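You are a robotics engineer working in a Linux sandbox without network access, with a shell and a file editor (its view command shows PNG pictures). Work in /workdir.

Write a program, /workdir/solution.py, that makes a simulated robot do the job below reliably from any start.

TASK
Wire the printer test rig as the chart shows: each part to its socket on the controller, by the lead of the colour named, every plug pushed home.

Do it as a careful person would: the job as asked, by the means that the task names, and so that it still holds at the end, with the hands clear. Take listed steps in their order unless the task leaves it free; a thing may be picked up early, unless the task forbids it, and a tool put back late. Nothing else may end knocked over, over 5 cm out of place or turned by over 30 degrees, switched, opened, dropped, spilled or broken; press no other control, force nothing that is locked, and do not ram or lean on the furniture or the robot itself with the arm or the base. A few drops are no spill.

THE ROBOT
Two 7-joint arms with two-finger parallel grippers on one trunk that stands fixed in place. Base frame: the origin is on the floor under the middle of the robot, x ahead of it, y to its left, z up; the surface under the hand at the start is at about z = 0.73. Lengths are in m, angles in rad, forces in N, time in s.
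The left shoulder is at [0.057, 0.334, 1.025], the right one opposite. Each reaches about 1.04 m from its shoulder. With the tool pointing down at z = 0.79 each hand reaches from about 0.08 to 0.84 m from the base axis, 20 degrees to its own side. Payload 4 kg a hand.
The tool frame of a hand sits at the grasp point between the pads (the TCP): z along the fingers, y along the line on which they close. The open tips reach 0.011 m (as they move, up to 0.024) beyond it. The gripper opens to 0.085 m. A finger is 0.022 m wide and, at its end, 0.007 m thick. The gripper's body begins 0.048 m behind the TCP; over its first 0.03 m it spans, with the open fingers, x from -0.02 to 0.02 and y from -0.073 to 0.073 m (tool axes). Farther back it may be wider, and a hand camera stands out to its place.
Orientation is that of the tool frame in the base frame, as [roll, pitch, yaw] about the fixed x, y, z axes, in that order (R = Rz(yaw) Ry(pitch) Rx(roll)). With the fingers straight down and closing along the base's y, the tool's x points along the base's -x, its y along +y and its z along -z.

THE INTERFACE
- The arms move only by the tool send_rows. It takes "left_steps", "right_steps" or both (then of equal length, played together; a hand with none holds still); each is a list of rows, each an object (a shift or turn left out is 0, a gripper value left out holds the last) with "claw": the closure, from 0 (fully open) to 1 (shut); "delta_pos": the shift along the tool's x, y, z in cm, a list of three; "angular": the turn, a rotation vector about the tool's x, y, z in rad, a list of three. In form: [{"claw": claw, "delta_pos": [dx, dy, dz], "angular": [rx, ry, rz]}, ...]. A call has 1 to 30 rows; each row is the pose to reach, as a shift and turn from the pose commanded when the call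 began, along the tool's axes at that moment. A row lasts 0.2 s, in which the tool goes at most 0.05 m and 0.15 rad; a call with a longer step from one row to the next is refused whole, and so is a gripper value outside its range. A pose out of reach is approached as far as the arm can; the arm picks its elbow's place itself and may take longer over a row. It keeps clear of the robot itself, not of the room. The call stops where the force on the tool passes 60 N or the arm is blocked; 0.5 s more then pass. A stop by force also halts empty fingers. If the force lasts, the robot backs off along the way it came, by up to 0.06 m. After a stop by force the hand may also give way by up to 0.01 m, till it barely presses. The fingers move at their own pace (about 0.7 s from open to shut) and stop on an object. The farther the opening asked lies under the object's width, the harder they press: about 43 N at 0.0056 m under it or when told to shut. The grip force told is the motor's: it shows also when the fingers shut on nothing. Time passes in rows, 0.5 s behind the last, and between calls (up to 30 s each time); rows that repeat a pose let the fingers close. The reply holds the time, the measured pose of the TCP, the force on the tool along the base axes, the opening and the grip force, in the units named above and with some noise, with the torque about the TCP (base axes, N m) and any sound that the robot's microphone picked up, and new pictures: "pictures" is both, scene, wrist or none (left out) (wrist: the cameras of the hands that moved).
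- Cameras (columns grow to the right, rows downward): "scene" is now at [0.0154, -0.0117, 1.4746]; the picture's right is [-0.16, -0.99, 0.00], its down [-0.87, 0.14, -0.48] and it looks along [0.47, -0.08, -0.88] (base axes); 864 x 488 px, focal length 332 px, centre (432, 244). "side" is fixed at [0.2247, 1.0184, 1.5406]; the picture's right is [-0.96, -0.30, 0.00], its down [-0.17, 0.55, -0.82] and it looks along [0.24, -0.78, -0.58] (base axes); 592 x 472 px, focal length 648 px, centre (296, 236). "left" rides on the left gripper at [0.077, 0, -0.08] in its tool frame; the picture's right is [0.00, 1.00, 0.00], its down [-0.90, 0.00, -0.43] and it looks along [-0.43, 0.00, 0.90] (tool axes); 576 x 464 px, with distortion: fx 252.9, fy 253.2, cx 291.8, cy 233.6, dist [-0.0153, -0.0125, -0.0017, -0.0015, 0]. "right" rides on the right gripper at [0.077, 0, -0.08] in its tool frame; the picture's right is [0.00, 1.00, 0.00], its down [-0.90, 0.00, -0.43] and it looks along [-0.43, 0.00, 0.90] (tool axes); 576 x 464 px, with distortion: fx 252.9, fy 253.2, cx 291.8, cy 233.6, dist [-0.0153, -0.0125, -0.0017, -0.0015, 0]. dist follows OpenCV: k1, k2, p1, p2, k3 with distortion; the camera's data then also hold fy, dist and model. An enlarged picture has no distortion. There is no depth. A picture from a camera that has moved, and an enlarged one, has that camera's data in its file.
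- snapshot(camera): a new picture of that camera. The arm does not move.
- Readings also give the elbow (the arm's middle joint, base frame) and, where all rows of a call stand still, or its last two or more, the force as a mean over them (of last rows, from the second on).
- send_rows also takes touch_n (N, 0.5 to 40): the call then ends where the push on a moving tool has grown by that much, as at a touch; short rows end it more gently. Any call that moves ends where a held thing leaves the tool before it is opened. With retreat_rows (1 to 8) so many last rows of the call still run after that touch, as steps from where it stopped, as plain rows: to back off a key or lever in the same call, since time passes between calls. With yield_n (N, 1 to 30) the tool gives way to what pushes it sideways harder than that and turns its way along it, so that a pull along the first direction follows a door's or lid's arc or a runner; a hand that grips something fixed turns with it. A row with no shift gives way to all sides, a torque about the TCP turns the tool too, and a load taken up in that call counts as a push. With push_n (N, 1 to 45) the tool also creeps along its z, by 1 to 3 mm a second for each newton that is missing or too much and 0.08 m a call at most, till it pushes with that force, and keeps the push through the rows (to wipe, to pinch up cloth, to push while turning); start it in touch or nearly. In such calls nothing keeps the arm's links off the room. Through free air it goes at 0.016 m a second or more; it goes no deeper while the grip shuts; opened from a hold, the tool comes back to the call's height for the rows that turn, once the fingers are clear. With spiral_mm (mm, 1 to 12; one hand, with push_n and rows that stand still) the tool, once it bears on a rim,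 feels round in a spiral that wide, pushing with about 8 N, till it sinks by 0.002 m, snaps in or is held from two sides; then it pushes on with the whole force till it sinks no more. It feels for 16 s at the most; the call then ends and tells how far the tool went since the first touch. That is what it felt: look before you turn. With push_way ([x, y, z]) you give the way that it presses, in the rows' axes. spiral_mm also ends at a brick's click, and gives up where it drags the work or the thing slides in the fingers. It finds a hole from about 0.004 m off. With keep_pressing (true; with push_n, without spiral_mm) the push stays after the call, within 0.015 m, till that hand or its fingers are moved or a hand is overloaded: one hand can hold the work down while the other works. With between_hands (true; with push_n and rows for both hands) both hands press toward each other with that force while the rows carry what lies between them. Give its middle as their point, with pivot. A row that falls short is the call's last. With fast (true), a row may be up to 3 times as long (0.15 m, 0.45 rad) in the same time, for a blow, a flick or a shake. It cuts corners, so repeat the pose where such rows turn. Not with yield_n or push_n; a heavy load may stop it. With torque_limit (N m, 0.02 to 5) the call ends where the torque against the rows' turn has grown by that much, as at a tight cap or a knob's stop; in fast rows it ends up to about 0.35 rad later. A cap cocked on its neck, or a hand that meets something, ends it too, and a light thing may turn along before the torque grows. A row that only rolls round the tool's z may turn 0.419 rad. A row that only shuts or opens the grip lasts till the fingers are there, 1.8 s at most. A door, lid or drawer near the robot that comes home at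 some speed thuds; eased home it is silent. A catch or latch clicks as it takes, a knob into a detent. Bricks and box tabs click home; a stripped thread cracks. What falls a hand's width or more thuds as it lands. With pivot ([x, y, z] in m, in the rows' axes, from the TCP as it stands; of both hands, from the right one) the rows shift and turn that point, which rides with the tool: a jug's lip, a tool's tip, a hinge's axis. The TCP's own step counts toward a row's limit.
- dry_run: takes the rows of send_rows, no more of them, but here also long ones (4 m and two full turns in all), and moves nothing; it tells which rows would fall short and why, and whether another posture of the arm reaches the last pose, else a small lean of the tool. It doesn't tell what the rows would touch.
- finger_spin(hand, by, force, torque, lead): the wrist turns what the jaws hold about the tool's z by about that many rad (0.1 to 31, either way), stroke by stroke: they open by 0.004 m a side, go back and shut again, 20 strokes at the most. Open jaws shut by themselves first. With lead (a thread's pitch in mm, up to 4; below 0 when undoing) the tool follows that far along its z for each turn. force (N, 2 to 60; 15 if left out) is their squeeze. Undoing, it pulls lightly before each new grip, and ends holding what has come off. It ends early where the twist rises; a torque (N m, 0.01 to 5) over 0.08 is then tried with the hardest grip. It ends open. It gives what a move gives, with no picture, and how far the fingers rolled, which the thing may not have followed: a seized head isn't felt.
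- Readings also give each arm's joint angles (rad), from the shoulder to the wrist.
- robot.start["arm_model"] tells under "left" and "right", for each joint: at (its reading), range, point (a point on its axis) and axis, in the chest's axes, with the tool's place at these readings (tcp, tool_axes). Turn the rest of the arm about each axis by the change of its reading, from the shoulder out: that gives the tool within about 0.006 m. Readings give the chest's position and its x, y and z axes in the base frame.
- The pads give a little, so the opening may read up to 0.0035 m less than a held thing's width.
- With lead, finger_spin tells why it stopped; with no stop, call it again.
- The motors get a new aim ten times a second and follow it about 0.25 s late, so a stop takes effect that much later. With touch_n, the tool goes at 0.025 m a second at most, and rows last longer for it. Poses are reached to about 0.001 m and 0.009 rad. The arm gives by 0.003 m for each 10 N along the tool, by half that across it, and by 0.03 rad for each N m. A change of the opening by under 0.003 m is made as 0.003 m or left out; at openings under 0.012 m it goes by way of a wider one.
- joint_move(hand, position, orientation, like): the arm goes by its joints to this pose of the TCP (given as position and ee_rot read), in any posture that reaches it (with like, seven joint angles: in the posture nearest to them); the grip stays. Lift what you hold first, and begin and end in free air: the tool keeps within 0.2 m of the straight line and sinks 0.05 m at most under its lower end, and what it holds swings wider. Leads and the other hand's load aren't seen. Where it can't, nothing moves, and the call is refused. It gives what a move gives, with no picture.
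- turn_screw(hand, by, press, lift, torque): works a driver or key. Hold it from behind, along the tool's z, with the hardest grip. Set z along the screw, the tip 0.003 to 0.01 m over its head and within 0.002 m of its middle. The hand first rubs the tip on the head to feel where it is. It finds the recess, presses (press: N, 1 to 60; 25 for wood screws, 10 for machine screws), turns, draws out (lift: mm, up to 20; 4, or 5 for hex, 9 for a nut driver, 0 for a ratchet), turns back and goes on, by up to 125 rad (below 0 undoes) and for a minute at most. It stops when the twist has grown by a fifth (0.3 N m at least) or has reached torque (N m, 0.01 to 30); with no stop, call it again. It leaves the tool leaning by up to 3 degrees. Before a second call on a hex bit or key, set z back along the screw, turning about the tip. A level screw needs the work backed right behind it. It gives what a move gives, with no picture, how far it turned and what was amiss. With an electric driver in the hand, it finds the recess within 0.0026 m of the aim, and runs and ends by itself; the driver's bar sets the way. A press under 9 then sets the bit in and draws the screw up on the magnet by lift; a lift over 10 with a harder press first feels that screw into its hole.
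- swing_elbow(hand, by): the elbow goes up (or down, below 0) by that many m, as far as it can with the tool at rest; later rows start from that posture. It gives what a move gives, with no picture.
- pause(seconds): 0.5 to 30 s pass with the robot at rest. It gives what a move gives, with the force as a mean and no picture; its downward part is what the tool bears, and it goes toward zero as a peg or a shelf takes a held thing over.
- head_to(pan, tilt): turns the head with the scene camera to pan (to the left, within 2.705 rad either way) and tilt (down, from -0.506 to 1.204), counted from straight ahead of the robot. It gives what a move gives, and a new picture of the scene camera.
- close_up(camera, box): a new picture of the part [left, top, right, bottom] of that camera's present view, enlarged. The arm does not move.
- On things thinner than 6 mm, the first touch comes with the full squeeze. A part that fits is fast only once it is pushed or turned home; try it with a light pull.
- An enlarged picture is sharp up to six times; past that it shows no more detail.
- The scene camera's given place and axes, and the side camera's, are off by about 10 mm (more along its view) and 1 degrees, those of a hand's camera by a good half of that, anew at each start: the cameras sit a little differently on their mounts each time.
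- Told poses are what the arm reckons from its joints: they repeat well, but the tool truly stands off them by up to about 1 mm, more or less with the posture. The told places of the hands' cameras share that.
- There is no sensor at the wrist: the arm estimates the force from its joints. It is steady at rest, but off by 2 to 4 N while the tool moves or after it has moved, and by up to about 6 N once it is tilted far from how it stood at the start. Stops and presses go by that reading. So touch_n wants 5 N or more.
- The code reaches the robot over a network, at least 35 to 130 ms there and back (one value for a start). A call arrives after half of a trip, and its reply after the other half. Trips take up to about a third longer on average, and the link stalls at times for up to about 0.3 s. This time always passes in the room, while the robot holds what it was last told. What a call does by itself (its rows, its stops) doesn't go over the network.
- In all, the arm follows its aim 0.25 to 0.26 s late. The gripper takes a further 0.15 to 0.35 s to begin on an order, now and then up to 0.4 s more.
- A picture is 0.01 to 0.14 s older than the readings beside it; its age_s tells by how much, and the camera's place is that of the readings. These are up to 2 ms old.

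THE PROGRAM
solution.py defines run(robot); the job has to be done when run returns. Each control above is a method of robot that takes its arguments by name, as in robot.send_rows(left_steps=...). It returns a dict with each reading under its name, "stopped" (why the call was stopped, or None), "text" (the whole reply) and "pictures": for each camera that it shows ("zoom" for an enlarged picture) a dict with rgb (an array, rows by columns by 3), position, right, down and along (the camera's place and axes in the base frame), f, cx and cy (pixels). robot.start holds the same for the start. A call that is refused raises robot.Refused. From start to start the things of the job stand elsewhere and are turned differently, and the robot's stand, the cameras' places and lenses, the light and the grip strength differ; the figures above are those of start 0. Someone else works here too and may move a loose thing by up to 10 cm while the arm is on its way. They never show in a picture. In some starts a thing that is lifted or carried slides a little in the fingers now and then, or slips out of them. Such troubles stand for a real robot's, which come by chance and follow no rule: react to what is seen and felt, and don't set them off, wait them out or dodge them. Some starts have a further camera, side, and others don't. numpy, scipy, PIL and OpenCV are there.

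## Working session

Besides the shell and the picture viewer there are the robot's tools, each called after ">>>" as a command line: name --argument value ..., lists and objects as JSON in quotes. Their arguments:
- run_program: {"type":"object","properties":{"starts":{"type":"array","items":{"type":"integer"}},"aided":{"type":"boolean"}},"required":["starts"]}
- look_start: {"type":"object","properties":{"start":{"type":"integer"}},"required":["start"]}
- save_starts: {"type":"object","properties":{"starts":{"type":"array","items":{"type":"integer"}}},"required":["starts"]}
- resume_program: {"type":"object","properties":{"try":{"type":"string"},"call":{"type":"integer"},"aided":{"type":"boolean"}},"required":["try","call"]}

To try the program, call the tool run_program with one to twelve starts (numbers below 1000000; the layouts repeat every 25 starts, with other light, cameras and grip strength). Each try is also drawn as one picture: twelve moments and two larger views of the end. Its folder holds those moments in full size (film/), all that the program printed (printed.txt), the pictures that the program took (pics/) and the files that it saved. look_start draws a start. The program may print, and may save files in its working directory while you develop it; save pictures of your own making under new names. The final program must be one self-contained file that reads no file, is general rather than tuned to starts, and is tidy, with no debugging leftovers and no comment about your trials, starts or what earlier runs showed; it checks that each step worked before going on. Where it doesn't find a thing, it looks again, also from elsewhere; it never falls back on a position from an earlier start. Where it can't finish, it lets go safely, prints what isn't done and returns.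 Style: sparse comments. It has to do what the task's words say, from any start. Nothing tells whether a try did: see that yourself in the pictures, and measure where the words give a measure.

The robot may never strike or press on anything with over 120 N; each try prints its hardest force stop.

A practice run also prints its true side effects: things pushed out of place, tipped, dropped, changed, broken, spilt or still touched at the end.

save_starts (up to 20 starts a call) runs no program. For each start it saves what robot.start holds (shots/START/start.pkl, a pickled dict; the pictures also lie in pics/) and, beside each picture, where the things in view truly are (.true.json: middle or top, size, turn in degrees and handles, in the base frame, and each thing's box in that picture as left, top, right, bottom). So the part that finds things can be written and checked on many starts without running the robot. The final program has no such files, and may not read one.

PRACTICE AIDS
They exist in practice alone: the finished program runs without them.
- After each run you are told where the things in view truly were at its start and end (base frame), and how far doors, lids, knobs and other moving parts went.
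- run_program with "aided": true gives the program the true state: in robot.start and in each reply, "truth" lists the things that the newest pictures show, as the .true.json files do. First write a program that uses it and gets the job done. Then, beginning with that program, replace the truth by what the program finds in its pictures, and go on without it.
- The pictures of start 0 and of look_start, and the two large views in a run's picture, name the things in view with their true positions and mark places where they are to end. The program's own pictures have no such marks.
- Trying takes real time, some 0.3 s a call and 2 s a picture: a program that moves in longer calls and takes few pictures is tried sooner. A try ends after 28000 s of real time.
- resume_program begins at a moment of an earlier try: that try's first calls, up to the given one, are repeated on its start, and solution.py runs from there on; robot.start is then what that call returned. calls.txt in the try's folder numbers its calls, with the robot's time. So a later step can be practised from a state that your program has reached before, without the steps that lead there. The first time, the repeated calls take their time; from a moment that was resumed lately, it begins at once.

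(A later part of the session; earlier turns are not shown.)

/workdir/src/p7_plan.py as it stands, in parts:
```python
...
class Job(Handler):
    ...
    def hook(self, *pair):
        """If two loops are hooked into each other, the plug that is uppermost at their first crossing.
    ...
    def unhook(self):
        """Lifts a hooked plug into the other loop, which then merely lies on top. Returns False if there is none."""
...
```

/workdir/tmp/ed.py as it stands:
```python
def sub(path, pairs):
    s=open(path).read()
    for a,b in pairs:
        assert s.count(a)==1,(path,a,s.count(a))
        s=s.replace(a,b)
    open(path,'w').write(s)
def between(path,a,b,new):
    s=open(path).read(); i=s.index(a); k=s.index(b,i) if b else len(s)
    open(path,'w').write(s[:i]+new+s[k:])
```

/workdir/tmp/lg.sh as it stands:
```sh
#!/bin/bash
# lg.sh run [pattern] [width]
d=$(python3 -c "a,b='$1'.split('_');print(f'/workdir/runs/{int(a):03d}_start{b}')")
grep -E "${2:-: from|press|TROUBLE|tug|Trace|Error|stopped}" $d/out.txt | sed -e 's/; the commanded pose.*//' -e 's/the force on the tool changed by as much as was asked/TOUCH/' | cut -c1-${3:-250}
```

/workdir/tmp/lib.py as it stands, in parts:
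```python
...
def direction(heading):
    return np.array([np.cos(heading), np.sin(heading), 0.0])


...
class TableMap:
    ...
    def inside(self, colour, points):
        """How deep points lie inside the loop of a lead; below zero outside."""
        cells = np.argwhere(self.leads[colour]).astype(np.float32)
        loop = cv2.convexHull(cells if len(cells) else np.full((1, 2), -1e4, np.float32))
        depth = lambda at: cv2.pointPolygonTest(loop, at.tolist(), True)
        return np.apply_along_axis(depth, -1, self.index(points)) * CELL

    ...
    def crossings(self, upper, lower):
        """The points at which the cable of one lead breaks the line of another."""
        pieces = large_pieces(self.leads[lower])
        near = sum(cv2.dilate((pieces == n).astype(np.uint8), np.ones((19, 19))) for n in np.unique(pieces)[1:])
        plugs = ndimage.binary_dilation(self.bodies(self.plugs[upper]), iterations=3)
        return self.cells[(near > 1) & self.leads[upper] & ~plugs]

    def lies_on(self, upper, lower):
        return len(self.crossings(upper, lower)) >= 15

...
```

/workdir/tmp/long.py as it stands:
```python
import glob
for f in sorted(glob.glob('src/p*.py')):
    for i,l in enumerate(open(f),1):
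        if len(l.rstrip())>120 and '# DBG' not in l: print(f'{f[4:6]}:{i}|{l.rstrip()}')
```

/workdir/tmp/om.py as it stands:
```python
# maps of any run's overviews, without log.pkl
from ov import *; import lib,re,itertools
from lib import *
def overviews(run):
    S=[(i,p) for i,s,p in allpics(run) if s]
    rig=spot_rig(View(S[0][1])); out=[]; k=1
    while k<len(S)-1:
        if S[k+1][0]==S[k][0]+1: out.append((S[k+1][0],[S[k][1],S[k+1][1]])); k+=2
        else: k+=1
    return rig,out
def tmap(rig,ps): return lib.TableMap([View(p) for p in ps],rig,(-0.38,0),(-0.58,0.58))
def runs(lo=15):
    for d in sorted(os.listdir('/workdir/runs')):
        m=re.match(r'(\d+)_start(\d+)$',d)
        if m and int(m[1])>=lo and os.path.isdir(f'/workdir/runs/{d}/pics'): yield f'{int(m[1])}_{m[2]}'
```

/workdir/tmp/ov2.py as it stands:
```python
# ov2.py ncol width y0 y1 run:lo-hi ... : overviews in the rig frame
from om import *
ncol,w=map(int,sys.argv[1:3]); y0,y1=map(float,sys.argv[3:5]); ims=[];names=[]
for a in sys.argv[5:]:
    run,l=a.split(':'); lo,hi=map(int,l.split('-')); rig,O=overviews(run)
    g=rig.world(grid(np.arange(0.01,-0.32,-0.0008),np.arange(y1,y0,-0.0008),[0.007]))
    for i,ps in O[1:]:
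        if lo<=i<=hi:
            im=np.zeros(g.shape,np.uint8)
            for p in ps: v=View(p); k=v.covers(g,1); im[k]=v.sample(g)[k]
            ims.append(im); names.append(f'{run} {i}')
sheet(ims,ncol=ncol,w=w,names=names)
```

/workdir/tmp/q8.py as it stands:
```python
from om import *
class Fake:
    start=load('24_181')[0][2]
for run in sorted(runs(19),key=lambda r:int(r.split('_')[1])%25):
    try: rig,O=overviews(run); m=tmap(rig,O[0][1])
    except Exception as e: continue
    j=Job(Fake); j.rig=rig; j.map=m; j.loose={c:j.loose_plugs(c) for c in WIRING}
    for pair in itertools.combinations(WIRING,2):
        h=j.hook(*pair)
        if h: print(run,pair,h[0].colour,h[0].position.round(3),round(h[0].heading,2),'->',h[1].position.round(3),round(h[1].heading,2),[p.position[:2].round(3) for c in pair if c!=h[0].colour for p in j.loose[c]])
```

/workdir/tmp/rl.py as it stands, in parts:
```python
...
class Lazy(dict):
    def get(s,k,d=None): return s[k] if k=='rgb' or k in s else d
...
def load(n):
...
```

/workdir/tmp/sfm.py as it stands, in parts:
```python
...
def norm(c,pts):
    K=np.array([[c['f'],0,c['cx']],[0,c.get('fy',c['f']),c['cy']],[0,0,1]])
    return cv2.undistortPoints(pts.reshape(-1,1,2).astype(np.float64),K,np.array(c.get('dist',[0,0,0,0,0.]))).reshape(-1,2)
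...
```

View /workdir/tmp/a.png

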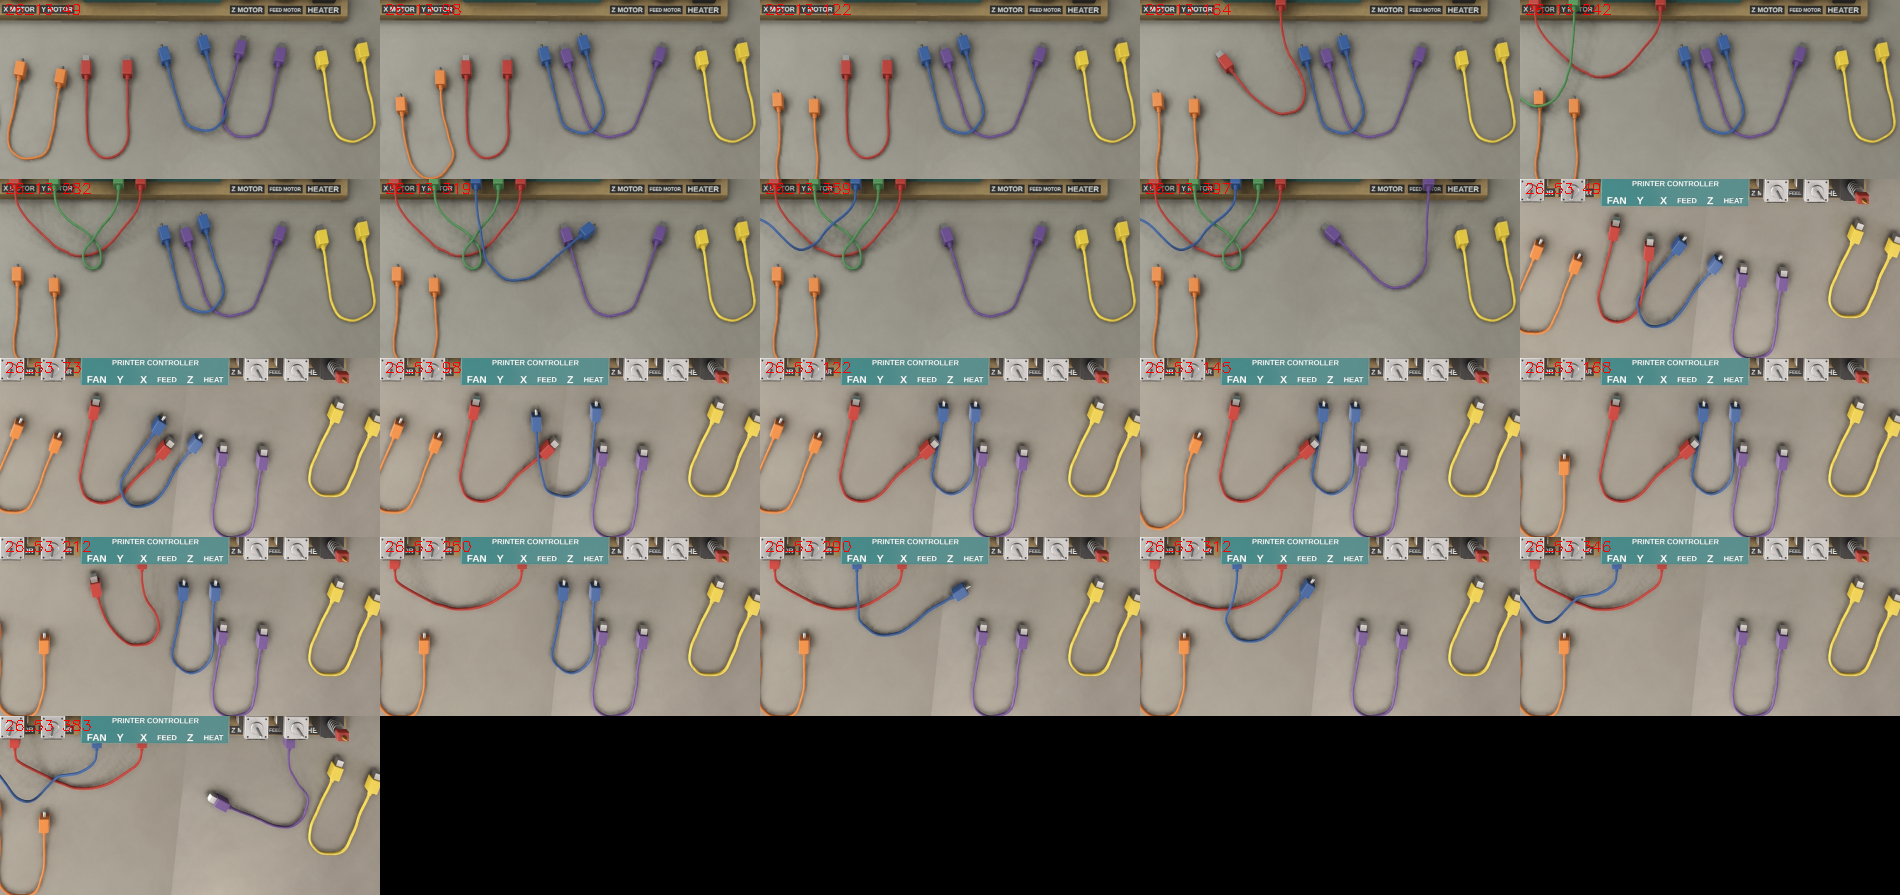

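```bash
cd /workdir/tmp; python3 ov2.py 5 380 -0.46 0.06 26_56:0-70 26_56:270-720; bash lg.sh 26_56 'pick|ends' 260 | sed -n '1,3p;15,34p'
```

```text
ends {'blue': [(-0.12, -0.052, 0.4), (-0.107, -0.135, 0.4)], 'red': [(-0.112, 0.078, -0.1), (-0.117, 0.002, -0.1)], 'green': [(-0.211, 0.28, -0.5), (-0.179, 0.348, -0.5)], 'yellow': [(-0.186, -0.36, -0.5), (-0.15, -0.293, -0.5)], 'purple': [(-0.095, -0.167, -0
  pick blue [-0.1055 -0.1347  0.007 ] h 0.33 p 0.00 r 0.00 score 0.93 room [0.06  0.021] [0.06 0.02] right lean 0.0 twist 0.00
ends {'blue': [(-0.119, -0.052, 0.4), (-0.112, -0.203, -0.1)], 'red': [(-0.112, 0.078, -0.1), (-0.117, 0.003, -0.1)], 'green': [(-0.211, 0.28, -0.5), (-0.179, 0.348, -0.5)], 'yellow': [(-0.186, -0.36, -0.5), (-0.15, -0.293, -0.5)], 'purple': [(-0.098, -0.243, 
ends {'blue': [(-0.119, -0.052, 0.4), (-0.112, -0.203, -0.1)], 'yellow': [(-0.186, -0.36, -0.5), (-0.15, -0.293, -0.5)], 'purple': [(-0.098, -0.243, -0.1), (-0.095, -0.166, -0.1)], 'orange': [(-0.181, 0.21, -0.1), (-0.198, 0.137, -0.3)]}
  pick purple [-0.0975 -0.2422  0.007 ] h -0.07 p 0.00 r 0.00 score 0.94 room [0.028 0.06 ] [0.028 0.06 ] right lean 0.0 twist 0.00
ends {'blue': [(-0.119, -0.052, 0.4), (-0.103, -0.204, -0.1)], 'yellow': [(-0.186, -0.36, -0.5), (-0.15, -0.293, -0.5)], 'purple': [(-0.071, -0.315, -0.0), (-0.091, -0.173, 0.5)], 'orange': [(-0.181, 0.21, -0.1), (-0.198, 0.137, -0.3)]}
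ends {'blue': [(-0.119, -0.052, 0.4), (-0.113, -0.204, -0.1)], 'yellow': [(-0.186, -0.36, -0.5), (-0.15, -0.293, -0.5)], 'purple': [(-0.14, -0.182, 0.5), (-0.092, -0.313, -0.0)], 'orange': [(-0.181, 0.21, -0.1), (-0.198, 0.137, -0.3)]}
ends {'blue': [(-0.119, -0.052, 0.4), (-0.122, -0.212, -0.1)], 'yellow': [(-0.186, -0.36, -0.5), (-0.15, -0.293, -0.5)], 'purple': [(-0.19, -0.183, 0.5), (-0.107, -0.312, -0.0)], 'orange': [(-0.181, 0.21, -0.1), (-0.198, 0.137, -0.3)]}
  pick purple [-0.1887 -0.1838  0.007 ] h 0.49 p 0.00 r 0.00 score 0.94 room [0.06 0.06] [0.06  0.005] right lean 0.0 twist -0.00
ends {'blue': [(-0.119, -0.052, 0.4), (-0.122, -0.212, -0.1)], 'yellow': [(-0.186, -0.36, -0.5), (-0.15, -0.293, -0.5)], 'purple': [(-0.107, -0.312, -0.0), (-0.19, -0.183, 0.5)], 'orange': [(-0.181, 0.21, -0.1), (-0.198, 0.137, -0.3)]}
ends {'blue': [(-0.119, -0.052, 0.4), (-0.122, -0.212, -0.1)], 'yellow': [(-0.186, -0.36, -0.5), (-0.161, -0.286, -0.5)], 'purple': [(-0.19, -0.183, 0.5), (-0.157, -0.313, -0.0)], 'orange': [(-0.181, 0.21, -0.1), (-0.198, 0.137, -0.3)]}
ends {'blue': [(-0.119, -0.052, 0.4), (-0.121, -0.213, -0.3)], 'yellow': [(-0.186, -0.36, -0.5), (-0.161, -0.286, -0.5)], 'purple': [(-0.155, -0.165, 0.5), (-0.155, -0.315, -0.1)], 'orange': [(-0.181, 0.21, -0.1), (-0.198, 0.137, -0.3)]}
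  pick purple [-0.1544 -0.1651  0.007 ] h 0.48 p 0.00 r 0.00 score 0.94 room [0.06  0.042] [0.06  0.033] right lean 0.1 twist 0.00
ends {'blue': [(-0.119, -0.052, 0.4), (-0.121, -0.213, -0.3)], 'yellow': [(-0.164, -0.289, -0.3), (-0.186, -0.361, -0.4)], 'purple': [(-0.183, -0.314, 0.1), (-0.247, -0.252, 0.1)], 'orange': [(-0.181, 0.21, -0.1), (-0.198, 0.137, -0.3)]}
  pick blue [-0.1204 -0.2123  0.007 ] h -0.19 p 0.00 r 0.00 score 0.94 room [0.06 0.06] [0.06 0.06] right lean 0.0 twist -0.00
ends {'blue': [(-0.13, -0.121, -0.0), (-0.125, -0.051, 0.1)], 'yellow': [(-0.164, -0.289, -0.3), (-0.186, -0.361, -0.4)], 'purple': [(-0.183, -0.314, 0.1), (-0.248, -0.251, 0.3)], 'orange': [(-0.181, 0.21, -0.1), (-0.198, 0.137, -0.3)]}
  pick blue [-0.1245 -0.0519  0.007 ] h 0.10 p 0.00 r 0.00 score 0.95 room [0.06  0.058] [0.06  0.055] left lean 0.1 twist 0.00
ends {'blue': [(-0.116, -0.107, -1.2)], 'yellow': [(-0.164, -0.289, -0.3), (-0.186, -0.361, -0.4)], 'purple': [(-0.183, -0.314, 0.1), (-0.248, -0.251, 0.3)], 'orange': [(-0.181, 0.21, -0.1), (-0.198, 0.137, -0.3)]}
  pick blue [-0.1144 -0.107   0.007 ] h -1.14 p 0.00 r 0.00 score 0.95 room [0.06 0.06] [0.06 0.06] left lean 0.2 twist 0.38
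ends {'yellow': [(-0.164, -0.289, -0.3), (-0.186, -0.361, -0.4)], 'purple': [(-0.183, -0.314, 0.1), (-0.248, -0.251, 0.3)], 'orange': [(-0.181, 0.21, -0.1), (-0.198, 0.137, -0.3)]}
  pick purple [-0.2489 -0.2509  0.0094] h 0.16 p 0.06 r -0.19 score 0.90 room [0.06 0.06] [0.06  0.003] right lean 0.0 twist 0.00
ends {'yellow': [(-0.164, -0.289, -0.3), (-0.186, -0.361, -0.4)], 'purple': [(-0.183, -0.314, 0.1), (-0.248, -0.251, 0.3)], 'orange': [(-0.181, 0.21, -0.1), (-0.198, 0.137, -0.3)]}
ends {'yellow': [(-0.164, -0.289, -0.3), (-0.186, -0.361, -0.4)], 'purple': [(-0.24, -0.32, 0.4), (-0.306, -0.244, 0.5)], 'orange': [(-0.181, 0.21, -0.1), (-0.198, 0.137, -0.3)]}
```

View /workdir/tmp/a.png

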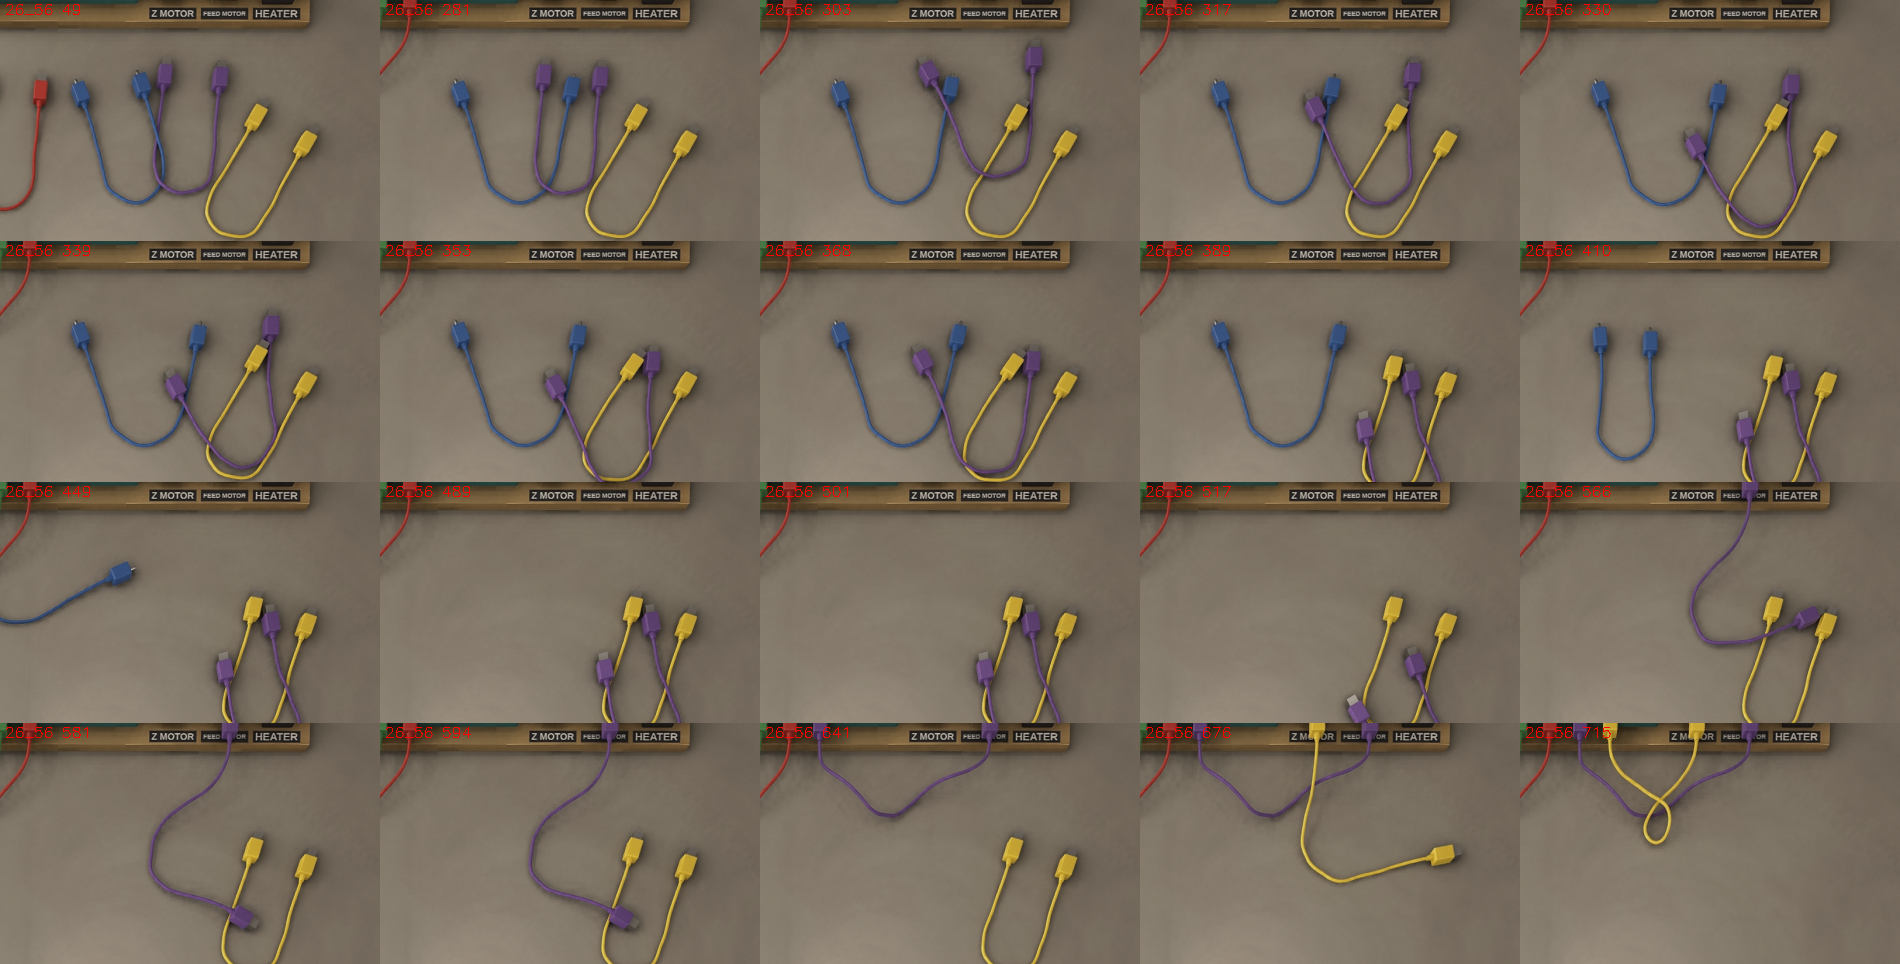

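```bash
cd /workdir/tmp; grep -n -B12 -A6 "TROUBLE the left" ../runs/026_start53/out.txt | cut -c1-260; python3 - <<'E'
from rl import *
L=load('26_53')
for i in range(568,578):
    n,kw,e=L[i]; print(i,n,{k:(len(v) if isinstance(v,list) else v) for k,v in kw.items()},e.get('left_position'),e.get('left_ee_rot'),e.get('left_joint angles'))
E
```

```text
133-ends {'green': [(-0.045, 0.41, -0.5), (-0.079, 0.342, -0.5)], 'orange': [(-0.148, 0.102, 1.3)]}
134-orange: from [-0.148  0.102] to heater cost 1.90 call 533 order og
135-  pick orange [-0.1485  0.1027  0.007 ] h 1.31 p 0.00 r 0.00 score 0.87 room [0.06 0.06] [0.06  0.018] left lean 0.4 twist 0.20
136-  grip open 0.018 F [ 0.26 -0.5   1.68] offset [-13.1   1.   26. ] score 0.56 dh -0.040
137-  carried None [ 0.8 -0.9  0.9] 0.018
138-  line up heater seen True hole [0. 0. 0.] slid [ 1.2  0.2  0.  -1.3 -0.4] share 0.75
139-   # 566 send_rows heard: snap
140-  press True 1.8/1 2.4/4 2.8/5 3.5/8 4.0/10 5.1/12 5.3/14 5.6/17 6.1/19 6.8/21 6.9/23 7.0/24 7.1/25 7.8/25/-0.05 12.7/23/-0.10 [-23.  -0.   2.] [14.7 -0.3  3.6] [0.  0.  0.2] -0.149
141-  gap heater -0.4 -0.0 0.82
142-   # 572 send_rows left hand out of reach, approached as far as the arm can: row 4 (row 4: joint 6 at its end (1 is at the shoulder); short by 0.006 m and 0.0 rad)
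143-   # 573 send_rows left hand out of reach, approached as far as the arm can: row 1 (row 1: joint 6 at its end (1 is at the shoulder); short by 0.028 m and 0.017 rad)
144-Setback: the left arm stopped: out of reach
145:TROUBLE the left arm stopped: out of reach call 573 
146-ends {'green': [(-0.045, 0.41, -0.5), (-0.079, 0.342, -0.5)]}
147-green: from [-0.079  0.342] to Y motor cost 2.84 call 577 order g
148-  pick green [-0.0787  0.3426  0.007 ] h -0.46 p 0.00 r 0.00 score 0.95 room [0.06 0.06] [0.06 0.06] right lean 0.0 twist 0.00
149-  grip open 0.018 F [1.61 0.32 1.62] offset [-2.8  0.5 19.8] score 0.92 dh -0.005
150-  carried None [ 2.6 -0.3 -2.6] 0.018
151-  line up Y motor seen True hole [-0.1  0.2  0. ] slid [-0.3  0.2 -0.   0.2 -2.8] share 0.90
568 send_rows {'left_steps': 3, 'pivot': 3} [0.5873, 0.3948, 0.7829] [-3.136, 0.497, 0.004] [-0.108, 1.19, -0.035, 0.794, 0.077, 1.653, 0.072]
569 send_rows {'left_steps': 3} [0.5873, 0.3948, 0.7829] [-3.136, 0.5, 0.003] [-0.108, 1.192, -0.035, 0.792, 0.077, 1.655, 0.072]
570 send_rows {'left_steps': 3} [0.5864, 0.3948, 0.83] [-3.136, 0.498, 0.003] [-0.108, 1.129, -0.035, 0.775, 0.077, 1.733, 0.077]
571 close_up {'camera': 'left', 'box': 4} None None None
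572 send_rows {'left_steps': 19} [0.6077, 0.4249, 0.9142] [3.135, 0.496, -0.002] [-0.129, 1.166, 0.061, 0.415, 0.021, 2.051, 0.171]
573 send_rows {'left_steps': 5} [0.6085, 0.4245, 0.9248] [-3.136, 0.48, 0.003] [-0.145, 1.147, -0.049, 0.421, 0.113, 2.049, 0.141]
574 send_rows {'left_steps': 17} [0.4195, 0.5509, 1.0695] [-3.138, -0.007, -1.571] [-0.707, 0.279, -0.202, 1.461, 0.049, 1.408, 2.077]
575 close_up {'camera': 'scene', 'box': 4} None None None
576 close_up {'camera': 'scene', 'box': 4} None None None
577 dry_run {'right_steps': 13} None None None
```

```bash
cd /workdir/tmp; cat > x.py <<'E'
from ed import *
between('/workdir/src/p7_plan.py', '    def hook(self', '    def unhook(', '''    def hook(self, *pair):
        """If two loops are hooked into each other, the plug that is uppermost at their first crossing.

        Returns it as it lies and as it would lie in the other loop, ahead of or behind that one's plugs; else None.
        """
        both_ways = pair, pair[::-1]
        if not all(len(self.loose[a]) == 2 and self.map.lies_on(a, b) for a, b in both_ways):
            return None
        over = {a: self.map.crossings(a, b) for a, b in both_ways}
        nearest = lambda plug, colour: np.linalg.norm(over[colour] - plug.position, axis=1).min()
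        free = [(p, b) for a, b in both_ways for p in self.loose[a] if nearest(p, a) < nearest(p, b)]
        plug, other = min(free, key=lambda f: nearest(f[0], f[0].colour), default=(None, None))
        if plug is None or self.map.inside(other, plug.position) > 0.005:
            return None
        x, y, _ = sum(direction(p.heading) for p in self.loose[other])
        heading, ahead, anchor = np.arctan2(y, x), np.arange(-0.08, 0.08, 0.002), over[other].mean(0)
        spots = np.mean([p.position for p in self.loose[other]], 0) + ahead[:, None] * direction(heading)
        pull = np.linalg.norm(spots - anchor, axis=1) - np.linalg.norm(plug.position - anchor)
        cost = np.maximum(pull, -3 * pull) + 2 * np.maximum(0.035 - np.abs(ahead), 0) + (spots[:, 0] > -0.06)
        return plug, plug._replace(position=spots[cost.argmin()], heading=heading)

''')
E
python3 x.py; bash build.sh; python3 long.py; python3 q8.py
```

```text
19_3 ('blue', 'red') red [-0.132  0.039  0.007] -0.13 -> [-0.172 -0.028  0.007] -0.59 [array([-0.157, -0.084]), array([-0.12 , -0.017])]
20_28 ('blue', 'red') red [-0.125  0.038  0.007] -0.13 -> [-0.166 -0.028  0.007] -0.59 [array([-0.115, -0.017]), array([-0.15 , -0.084])]
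23_128 ('blue', 'red') red [-0.129  0.04   0.007] -0.13 -> [-0.169 -0.026  0.007] -0.59 [array([-0.118, -0.015]), array([-0.153, -0.082])]
24_378 ('blue', 'red') red [-0.124  0.042  0.007] -0.13 -> [-0.164 -0.023  0.007] -0.65 [array([-0.114, -0.014]), array([-0.15 , -0.081])]
26_53 ('blue', 'red') red [-0.123  0.042  0.007] -0.13 -> [-0.163 -0.021  0.007] -0.65 [array([-0.112, -0.013]), array([-0.147, -0.08 ])]
20_31 ('blue', 'purple') blue [-0.106 -0.135  0.007] 0.39 -> [-0.108 -0.204  0.007] -0.07 [array([-0.093, -0.168]), array([-0.096, -0.241])]
23_181 ('blue', 'purple') blue [-0.106 -0.134  0.007] 0.39 -> [-0.11  -0.202  0.007] -0.13 [array([-0.092, -0.167]), array([-0.096, -0.242])]
24_181 ('blue', 'purple') blue [-0.106 -0.134  0.007] 0.39 -> [-0.109 -0.202  0.007] -0.13 [array([-0.094, -0.166]), array([-0.096, -0.242])]
26_56 ('blue', 'purple') blue [-0.107 -0.133  0.007] 0.39 -> [-0.111 -0.201  0.007] -0.13 [array([-0.095, -0.165]), array([-0.099, -0.241])]
25_13 ('blue', 'purple') purple [-0.081 -0.163  0.007] -0.26 -> [-0.096 -0.064  0.007] 0.26 [array([-0.093, -0.024]), array([-0.072, -0.096])]
26_13 ('blue', 'purple') purple [-0.08  -0.163  0.007] -0.26 -> [-0.095 -0.063  0.007] 0.26 [array([-0.093, -0.023]), array([-0.073, -0.096])]
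```

```bash
cd /workdir/tmp; cat > x.py <<'E'
from ed import *
sub('/workdir/src/p7_plan.py', [("np.maximum(pull, -3 * pull) + 2 * np.maximum(0.035 - np.abs(ahead), 0) + (spots[:, 0] > -0.06)","np.maximum(pull, -4 * pull) + 4 * np.maximum(0.035 - np.abs(ahead), 0) + (spots[:, 0] > -0.055)")])
E
python3 x.py; bash build.sh; python3 long.py; python3 q8.py | cut -c1-100
```

```text
19_3 ('blue', 'red') red [-0.132  0.039  0.007] -0.13 -> [-0.172 -0.028  0.007] -0.59 [array([-0.157
20_28 ('blue', 'red') red [-0.125  0.038  0.007] -0.13 -> [-0.166 -0.028  0.007] -0.59 [array([-0.11
23_128 ('blue', 'red') red [-0.129  0.04   0.007] -0.13 -> [-0.169 -0.026  0.007] -0.59 [array([-0.1
24_378 ('blue', 'red') red [-0.124  0.042  0.007] -0.13 -> [-0.164 -0.023  0.007] -0.65 [array([-0.1
26_53 ('blue', 'red') red [-0.123  0.042  0.007] -0.13 -> [-0.163 -0.021  0.007] -0.65 [array([-0.11
20_31 ('blue', 'purple') blue [-0.106 -0.135  0.007] 0.39 -> [-0.059 -0.207  0.007] -0.07 [array([-0
23_181 ('blue', 'purple') blue [-0.106 -0.134  0.007] 0.39 -> [-0.058 -0.209  0.007] -0.13 [array([-
24_181 ('blue', 'purple') blue [-0.106 -0.134  0.007] 0.39 -> [-0.059 -0.209  0.007] -0.13 [array([-
26_56 ('blue', 'purple') blue [-0.107 -0.133  0.007] 0.39 -> [-0.061 -0.208  0.007] -0.13 [array([-0
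25_13 ('blue', 'purple') purple [-0.081 -0.163  0.007] -0.26 -> [-0.055 -0.053  0.007] 0.26 [array([
26_13 ('blue', 'purple') purple [-0.08  -0.163  0.007] -0.26 -> [-0.056 -0.052  0.007] 0.26 [array([
```

>>> run_program --starts '[81,38,106,63]'

```text
start 81: the program ran to its end; ended at 1183 s after 756 calls; force stops 0; side effects: none; picture: runs/027_start81/film.png
truly, at the start (base frame, m): blue test lead middle [0.485, -0.153, 0.734]; blue lead plug middle [0.572, -0.082, 0.737], turned -68.0 degrees; blue lead plug middle [0.584, -0.165, 0.738], turned -71.0 degrees; red test lead middle [0.478, 0.018, 0.733]; red lead plug middle [0.581, 0.049, 0.737], turned -94.0 degrees; red lead plug middle [0.575, -0.027, 0.737], turned -94.0 degrees; green test lead middle [0.405, 0.328, 0.733]; green lead plug middle [0.512, 0.319, 0.737], turned -115.0 degrees; green lead plug middle [0.479, 0.25, 0.737], turned -115.0 degrees; yellow test lead middle [0.437, -0.31, 0.733]; yellow lead plug middle [0.542, -0.324, 0.737], turned -118.0 degrees; yellow lead plug middle [0.507, -0.391, 0.737], turned -118.0 degrees; purple test lead middle [0.497, -0.228, 0.734]; purple lead plug middle [0.598, -0.197, 0.737], turned -95.0 degrees; purple lead plug middle [0.595, -0.273, 0.737], turned -94.0 degrees; orange test lead middle [0.452, 0.197, 0.733]
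truly, at the end (base frame, m): blue test lead middle [0.603, 0.177, 0.755]; blue lead plug middle [0.678, 0.07, 0.762], turned -90.0 degrees; blue lead plug middle [0.678, 0.285, 0.758], turned -90.0 degrees; red test lead middle [0.598, 0.102, 0.745]; red lead plug middle [0.678, 0.214, 0.762], turned -90.0 degrees; red lead plug middle [0.679, -0.01, 0.762], turned -91.0 degrees; green test lead middle [0.594, 0.084, 0.75]; green lead plug middle [0.679, 0.03, 0.762], turned -90.0 degrees; green lead plug middle [0.679, 0.144, 0.762], turned -90.0 degrees; yellow test lead middle [0.597, -0.149, 0.748]; yellow lead plug middle [0.679, -0.205, 0.762], turned -90.0 degrees; yellow lead plug middle [0.679, -0.09, 0.762], turned -89.0 degrees; purple test lead middle [0.599, -0.163, 0.744]; purple lead plug middle [0.679, -0.051, 0.762], turned -90.0 degrees; purple lead plug middle [0.679, -0.275, 0.762], turned -90.0 degrees; orange test lead middle [0.601, -0.238, 0.755]
seated 12 proud 0 setbacks 2 steps 26

start 38: the program ran to its end; ended at 993 s after 666 calls; force stops 0; side effects: none; picture: runs/027_start38/film.png
truly, at the start (base frame, m): blue test lead middle [0.515, -0.07, 0.735]; blue lead plug middle [0.597, -0.003, 0.737], turned -73.0 degrees; blue lead plug middle [0.618, -0.076, 0.737], turned -73.0 degrees; red test lead middle [0.474, 0.102, 0.733]; red lead plug middle [0.573, 0.141, 0.737], turned -90.0 degrees; red lead plug middle [0.574, 0.065, 0.737], turned -90.0 degrees; green test lead middle [0.501, 0.353, 0.733]; green lead plug middle [0.576, 0.429, 0.737], turned -65.0 degrees; green lead plug middle [0.608, 0.36, 0.737], turned -65.0 degrees; yellow test lead middle [0.502, -0.351, 0.733]; yellow lead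 plug middle [0.592, -0.294, 0.737], turned -79.0 degrees; yellow lead plug middle [0.607, -0.368, 0.737], turned -79.0 degrees; purple test lead middle [0.507, -0.159, 0.734]; purple lead plug middle [0.611, -0.144, 0.737], turned -103.0 degrees; purple lead plug middle [0.598, -0.217, 0.737], turned -100.0 degrees; orange test lead middle [0.466, 0.244, 0.733]
truly, at the end (base frame, m): blue test lead middle [0.602, 0.228, 0.756]; blue lead plug middle [0.678, 0.12, 0.762], turned -91.0 degrees; blue lead plug middle [0.678, 0.335, 0.758], turned -90.0 degrees; red test lead middle [0.599, 0.152, 0.745]; red lead plug middle [0.679, 0.265, 0.762], turned -90.0 degrees; red lead plug middle [0.679, 0.04, 0.762], turned -90.0 degrees; green test lead middle [0.595, 0.132, 0.748]; green lead plug middle [0.679, 0.08, 0.762], turned -90.0 degrees; green lead plug middle [0.679, 0.195, 0.762], turned -89.0 degrees; yellow test lead middle [0.596, -0.099, 0.748]; yellow lead plug middle [0.679, -0.155, 0.762], turned -91.0 degrees; yellow lead plug middle [0.679, -0.04, 0.762], turned -90.0 degrees; purple test lead middle [0.599, -0.112, 0.745]; purple lead plug middle [0.679, 0.0, 0.762], turned -89.0 degrees; purple lead plug middle [0.679, -0.225, 0.762], turned -90.0 degrees; orange test lead middle [0.601, -0.188, 0.755]
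seated 12 proud 0 setbacks 0 steps 20

start 106: the program ran to its end; ended at 1731 s after 1139 calls; force stops 0; side effects: none; picture: runs/027_start106/film.png
truly, at the start (base frame, m): blue test lead middle [0.485, -0.153, 0.734]; blue lead plug middle [0.572, -0.082, 0.737], turned -68.0 degrees; blue lead plug middle [0.584, -0.165, 0.738], turned -71.0 degrees; red test lead middle [0.478, 0.018, 0.733]; red lead plug middle [0.581, 0.049, 0.737], turned -94.0 degrees; red lead plug middle [0.575, -0.027, 0.737], turned -94.0 degrees; green test lead middle [0.405, 0.328, 0.733]; green lead plug middle [0.512, 0.319, 0.737], turned -115.0 degrees; green lead plug middle [0.479, 0.25, 0.737], turned -115.0 degrees; yellow test lead middle [0.437, -0.31, 0.733]; yellow lead plug middle [0.542, -0.324, 0.737], turned -118.0 degrees; yellow lead plug middle [0.507, -0.391, 0.737], turned -118.0 degrees; purple test lead middle [0.497, -0.228, 0.734]; purple lead plug middle [0.598, -0.197, 0.737], turned -95.0 degrees; purple lead plug middle [0.595, -0.273, 0.737], turned -94.0 degrees; orange test lead middle [0.452, 0.197, 0.733]
truly, at the end (base frame, m): blue test lead middle [0.633, 0.141, 0.771]; blue lead plug middle [0.677, 0.069, 0.762], turned 93.0 degrees; blue lead plug middle [0.677, 0.284, 0.758], turned -86.0 degrees; red test lead middle [0.599, 0.104, 0.744]; red lead plug middle [0.679, 0.214, 0.762], turned -89.0 degrees; red lead plug middle [0.679, -0.01, 0.762], turned -91.0 degrees; green test lead middle [0.595, 0.083, 0.748]; green lead plug middle [0.679, 0.03, 0.762], turned -90.0 degrees; green lead plug middle [0.679, 0.144, 0.762], turned -89.0 degrees; yellow test lead middle [0.597, -0.147, 0.748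]; yellow lead plug middle [0.679, -0.205, 0.762], turned -90.0 degrees; yellow lead plug middle [0.679, -0.09, 0.762], turned -90.0 degrees; purple test lead middle [0.627, -0.022, 0.776]; purple lead plug middle [0.555, -0.093, 0.743], turned 163.0 degrees; purple lead plug middle [0.679, -0.05, 0.762], turned -91.0 degrees; orange test lead middle [0.602, -0.24, 0.752]
seated 11 proud 0 setbacks 24 steps 44

start 63: the program ran to its end; ended at 1109 s after 686 calls; force stops 0; side effects: none; picture: runs/027_start63/film.png
truly, at the start (base frame, m): blue test lead middle [0.515, -0.07, 0.735]; blue lead plug middle [0.597, -0.003, 0.737], turned -73.0 degrees; blue lead plug middle [0.618, -0.076, 0.737], turned -73.0 degrees; red test lead middle [0.474, 0.102, 0.733]; red lead plug middle [0.573, 0.141, 0.737], turned -90.0 degrees; red lead plug middle [0.574, 0.065, 0.737], turned -90.0 degrees; green test lead middle [0.501, 0.353, 0.733]; green lead plug middle [0.576, 0.429, 0.737], turned -65.0 degrees; green lead plug middle [0.608, 0.36, 0.737], turned -65.0 degrees; yellow test lead middle [0.502, -0.351, 0.733]; yellow lead plug middle [0.592, -0.294, 0.737], turned -79.0 degrees; yellow lead plug middle [0.607, -0.368, 0.737], turned -79.0 degrees; purple test lead middle [0.507, -0.159, 0.734]; purple lead plug middle [0.611, -0.144, 0.737], turned -103.0 degrees; purple lead plug middle [0.598, -0.217, 0.737], turned -100.0 degrees; orange test lead middle [0.466, 0.244, 0.733]
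truly, at the end (base frame, m): blue test lead middle [0.602, 0.228, 0.755]; blue lead plug middle [0.678, 0.12, 0.762], turned -91.0 degrees; blue lead plug middle [0.677, 0.335, 0.759], turned -90.0 degrees; red test lead middle [0.598, 0.152, 0.745]; red lead plug middle [0.678, 0.265, 0.762], turned -90.0 degrees; red lead plug middle [0.679, 0.04, 0.762], turned -91.0 degrees; green test lead middle [0.594, 0.134, 0.75]; green lead plug middle [0.679, 0.08, 0.762], turned -90.0 degrees; green lead plug middle [0.679, 0.195, 0.762], turned -89.0 degrees; yellow test lead middle [0.597, -0.099, 0.748]; yellow lead plug middle [0.679, -0.155, 0.762], turned -91.0 degrees; yellow lead plug middle [0.679, -0.04, 0.762], turned -90.0 degrees; purple test lead middle [0.599, -0.112, 0.745]; purple lead plug middle [0.679, 0.0, 0.762], turned -89.0 degrees; purple lead plug middle [0.679, -0.225, 0.762], turned -90.0 degrees; orange test lead middle [0.601, -0.188, 0.756]
seated 12 proud 0 setbacks 1 steps 23
```

```bash
cd /workdir/tmp; for r in 27_106 27_81 27_38 27_63; do echo $r; bash lg.sh $r ': from|TROUBLE|tug' 92 | grep -vE '^(orange|red|green|yellow): from' | head -24; done; python3 ov2.py 5 380 -0.42 0.14 27_106:0-70 27_106:270-640
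```

```text
27_106
blue: from [-0.106 -0.135] hop to [-0.059 -0.207] h -0.07 call 43
blue: from [-0.061 -0.206] to [-0.07 -0.12] cost 4.48 call 245 order bpyo
blue: from [-0.067 -0.119] hop to [-0.059 -0.204] h -0.00 call 265
blue: from [-0.123 -0.053] to [-0.09  -0.015] cost 6.13 call 284 order bpyo
blue: from [-0.065 -0.201] to [-0.13 -0.09] cost 3.68 call 304 order bpyo
blue: from [-0.109 -0.001] to controller FAN cost 2.49 call 324 order bpyo
blue: from [-0.065 -0.055] to fan cost 1.33 call 360 order bpyo
purple: from [-0.144 -0.016] to controller FEED cost 2.69 call 487 order po
purple: from [-0.077  0.014] to feed motor cost 1.26 call 522 order po
TROUBLE the purple lead was held up on the way call 543 
purple: from [-0.098 -0.039] to feed motor cost 1.06 call 547 order po
TROUBLE the purple lead was held up on the way call 568 
purple: from [-0.112 -0.058] to feed motor cost 1.06 call 572 order po
TROUBLE the purple plug was not gripped call 588 
purple: from [-0.111 -0.058] to feed motor cost 1.13 call 594 order po
TROUBLE the purple plug was not gripped call 610 
purple: from [-0.112 -0.059] to feed motor cost 1.16 call 614 order po
TROUBLE the purple plug was not gripped call 630 
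purple: from [-0.113 -0.059] to feed motor cost 1.19 call 636 order po
TROUBLE the purple plug was not gripped call 652 
purple: from [-0.114 -0.059] to feed motor cost 1.26 call 656 order po
TROUBLE the purple plug was not gripped call 672 
purple: from [-0.115 -0.059] to feed motor cost 1.06 call 678 order po
TROUBLE the purple plug was not gripped call 694 
27_81
blue: from [-0.106 -0.135] hop to [-0.06  -0.206] h -0.07 call 44
TROUBLE the fingers met something beside the blue plug call 53 
blue: from [-0.106 -0.135] hop to [-0.06  -0.206] h -0.07 call 57
blue: from [-0.061 -0.204] to [-0.07 -0.12] cost 4.48 call 185 order bpyog
blue: from [-0.067 -0.12 ] hop to [-0.059 -0.203] h -0.00 call 205
blue: from [-0.123 -0.053] to [-0.09  -0.015] cost 6.10 call 224 order bpyog
purple: from [-0.092 -0.16 ] to [-0.21 -0.18] cost 5.98 call 244 order bpyog
TROUBLE there is no room beside the purple plug call 248 
purple: from [-0.092 -0.16 ] to [-0.21 -0.18] cost 5.97 call 252 order bpyog
  tug [-0.216 -0.148  0.007] -2.97 [-0.05  -0.005  0.   ] 0.0024 [-0.0004  0.0001 -0.0001]
purple: from [-0.141 -0.145] to [-0.25  -0.165] cost 5.78 call 265 order bpyog
blue: from [-0.07  -0.195] to [-0.15 -0.09] cost 3.45 call 285 order bpyog
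blue: from [-0.108 -0.017] to controller FAN cost 2.40 call 305 order bpyog
blue: from [-0.128 -0.089] to fan cost 1.76 call 343 order bpyog
purple: from [-0.172 -0.217] to feed motor cost 2.34 call 379 order pyog
purple: from [-0.21  -0.125] to controller FEED cost 1.50 call 413 order pyog
27_38
purple: from [-0.08  -0.164] hop to [-0.055 -0.053] h 0.26 call 43
blue: from [-0.093 -0.024] to controller FAN cost 2.67 call 248 order bpyo
blue: from [-0.069 -0.078] to fan cost 1.64 call 283 order bpyo
  tug [-0.105 -0.039  0.007] 2.43 [-0.046  0.021  0.   ] 0.0024 [0.0001 0.0004 0.0003]
blue: from [-0.114 -0.057] to fan cost 1.52 call 298 order bpyo
  tug [-0.146 -0.015  0.007] 2.28 [-0.044  0.025  0.   ] 0.0024 [ 0.0008  0.0003 -0.0007]
blue: from [-0.157 -0.034] to fan cost 1.80 call 311 order bpyo
purple: from [-0.118  0.003] to controller FEED cost 2.37 call 352 order pyo
purple: from [-0.091 -0.206] to feed motor cost 1.06 call 390 order pyo
27_63
purple: from [-0.08  -0.164] hop to [-0.055 -0.053] h 0.26 call 43
blue: from [-0.093 -0.024] to controller FAN cost 2.67 call 191 order bpyog
blue: from [-0.068 -0.077] to fan cost 1.64 call 225 order bpyog
  tug [-0.103 -0.038  0.007] 2.45 [-0.046  0.02   0.   ] 0.0025 [-0.0002  0.0002 -0.0004]
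blue: from [-0.112 -0.055] to fan cost 1.53 call 240 order bpyog
  tug [-0.144 -0.013  0.007] 2.28 [-0.044  0.025  0.   ] 0.0029 [ 0.0007 -0.0001  0.0003]
blue: from [-0.155 -0.034] to fan cost 1.67 call 253 order bpyog
TROUBLE there is no room beside the blue plug call 258 
blue: from [-0.155 -0.034] to fan cost 1.67 call 263 order bpyog
  tug [-0.176  0.015  0.007] 2.06 [-0.04  0.03  0.  ] 0.0025 [-0.0004 -0.0002  0.0005]
blue: from [-0.186 -0.013] to fan cost 1.86 call 276 order bpyog
purple: from [-0.18   0.046] to controller FEED cost 2.37 call 312 order pyog
purple: from [-0.093 -0.208] to feed motor cost 1.06 call 345 order pyog
```

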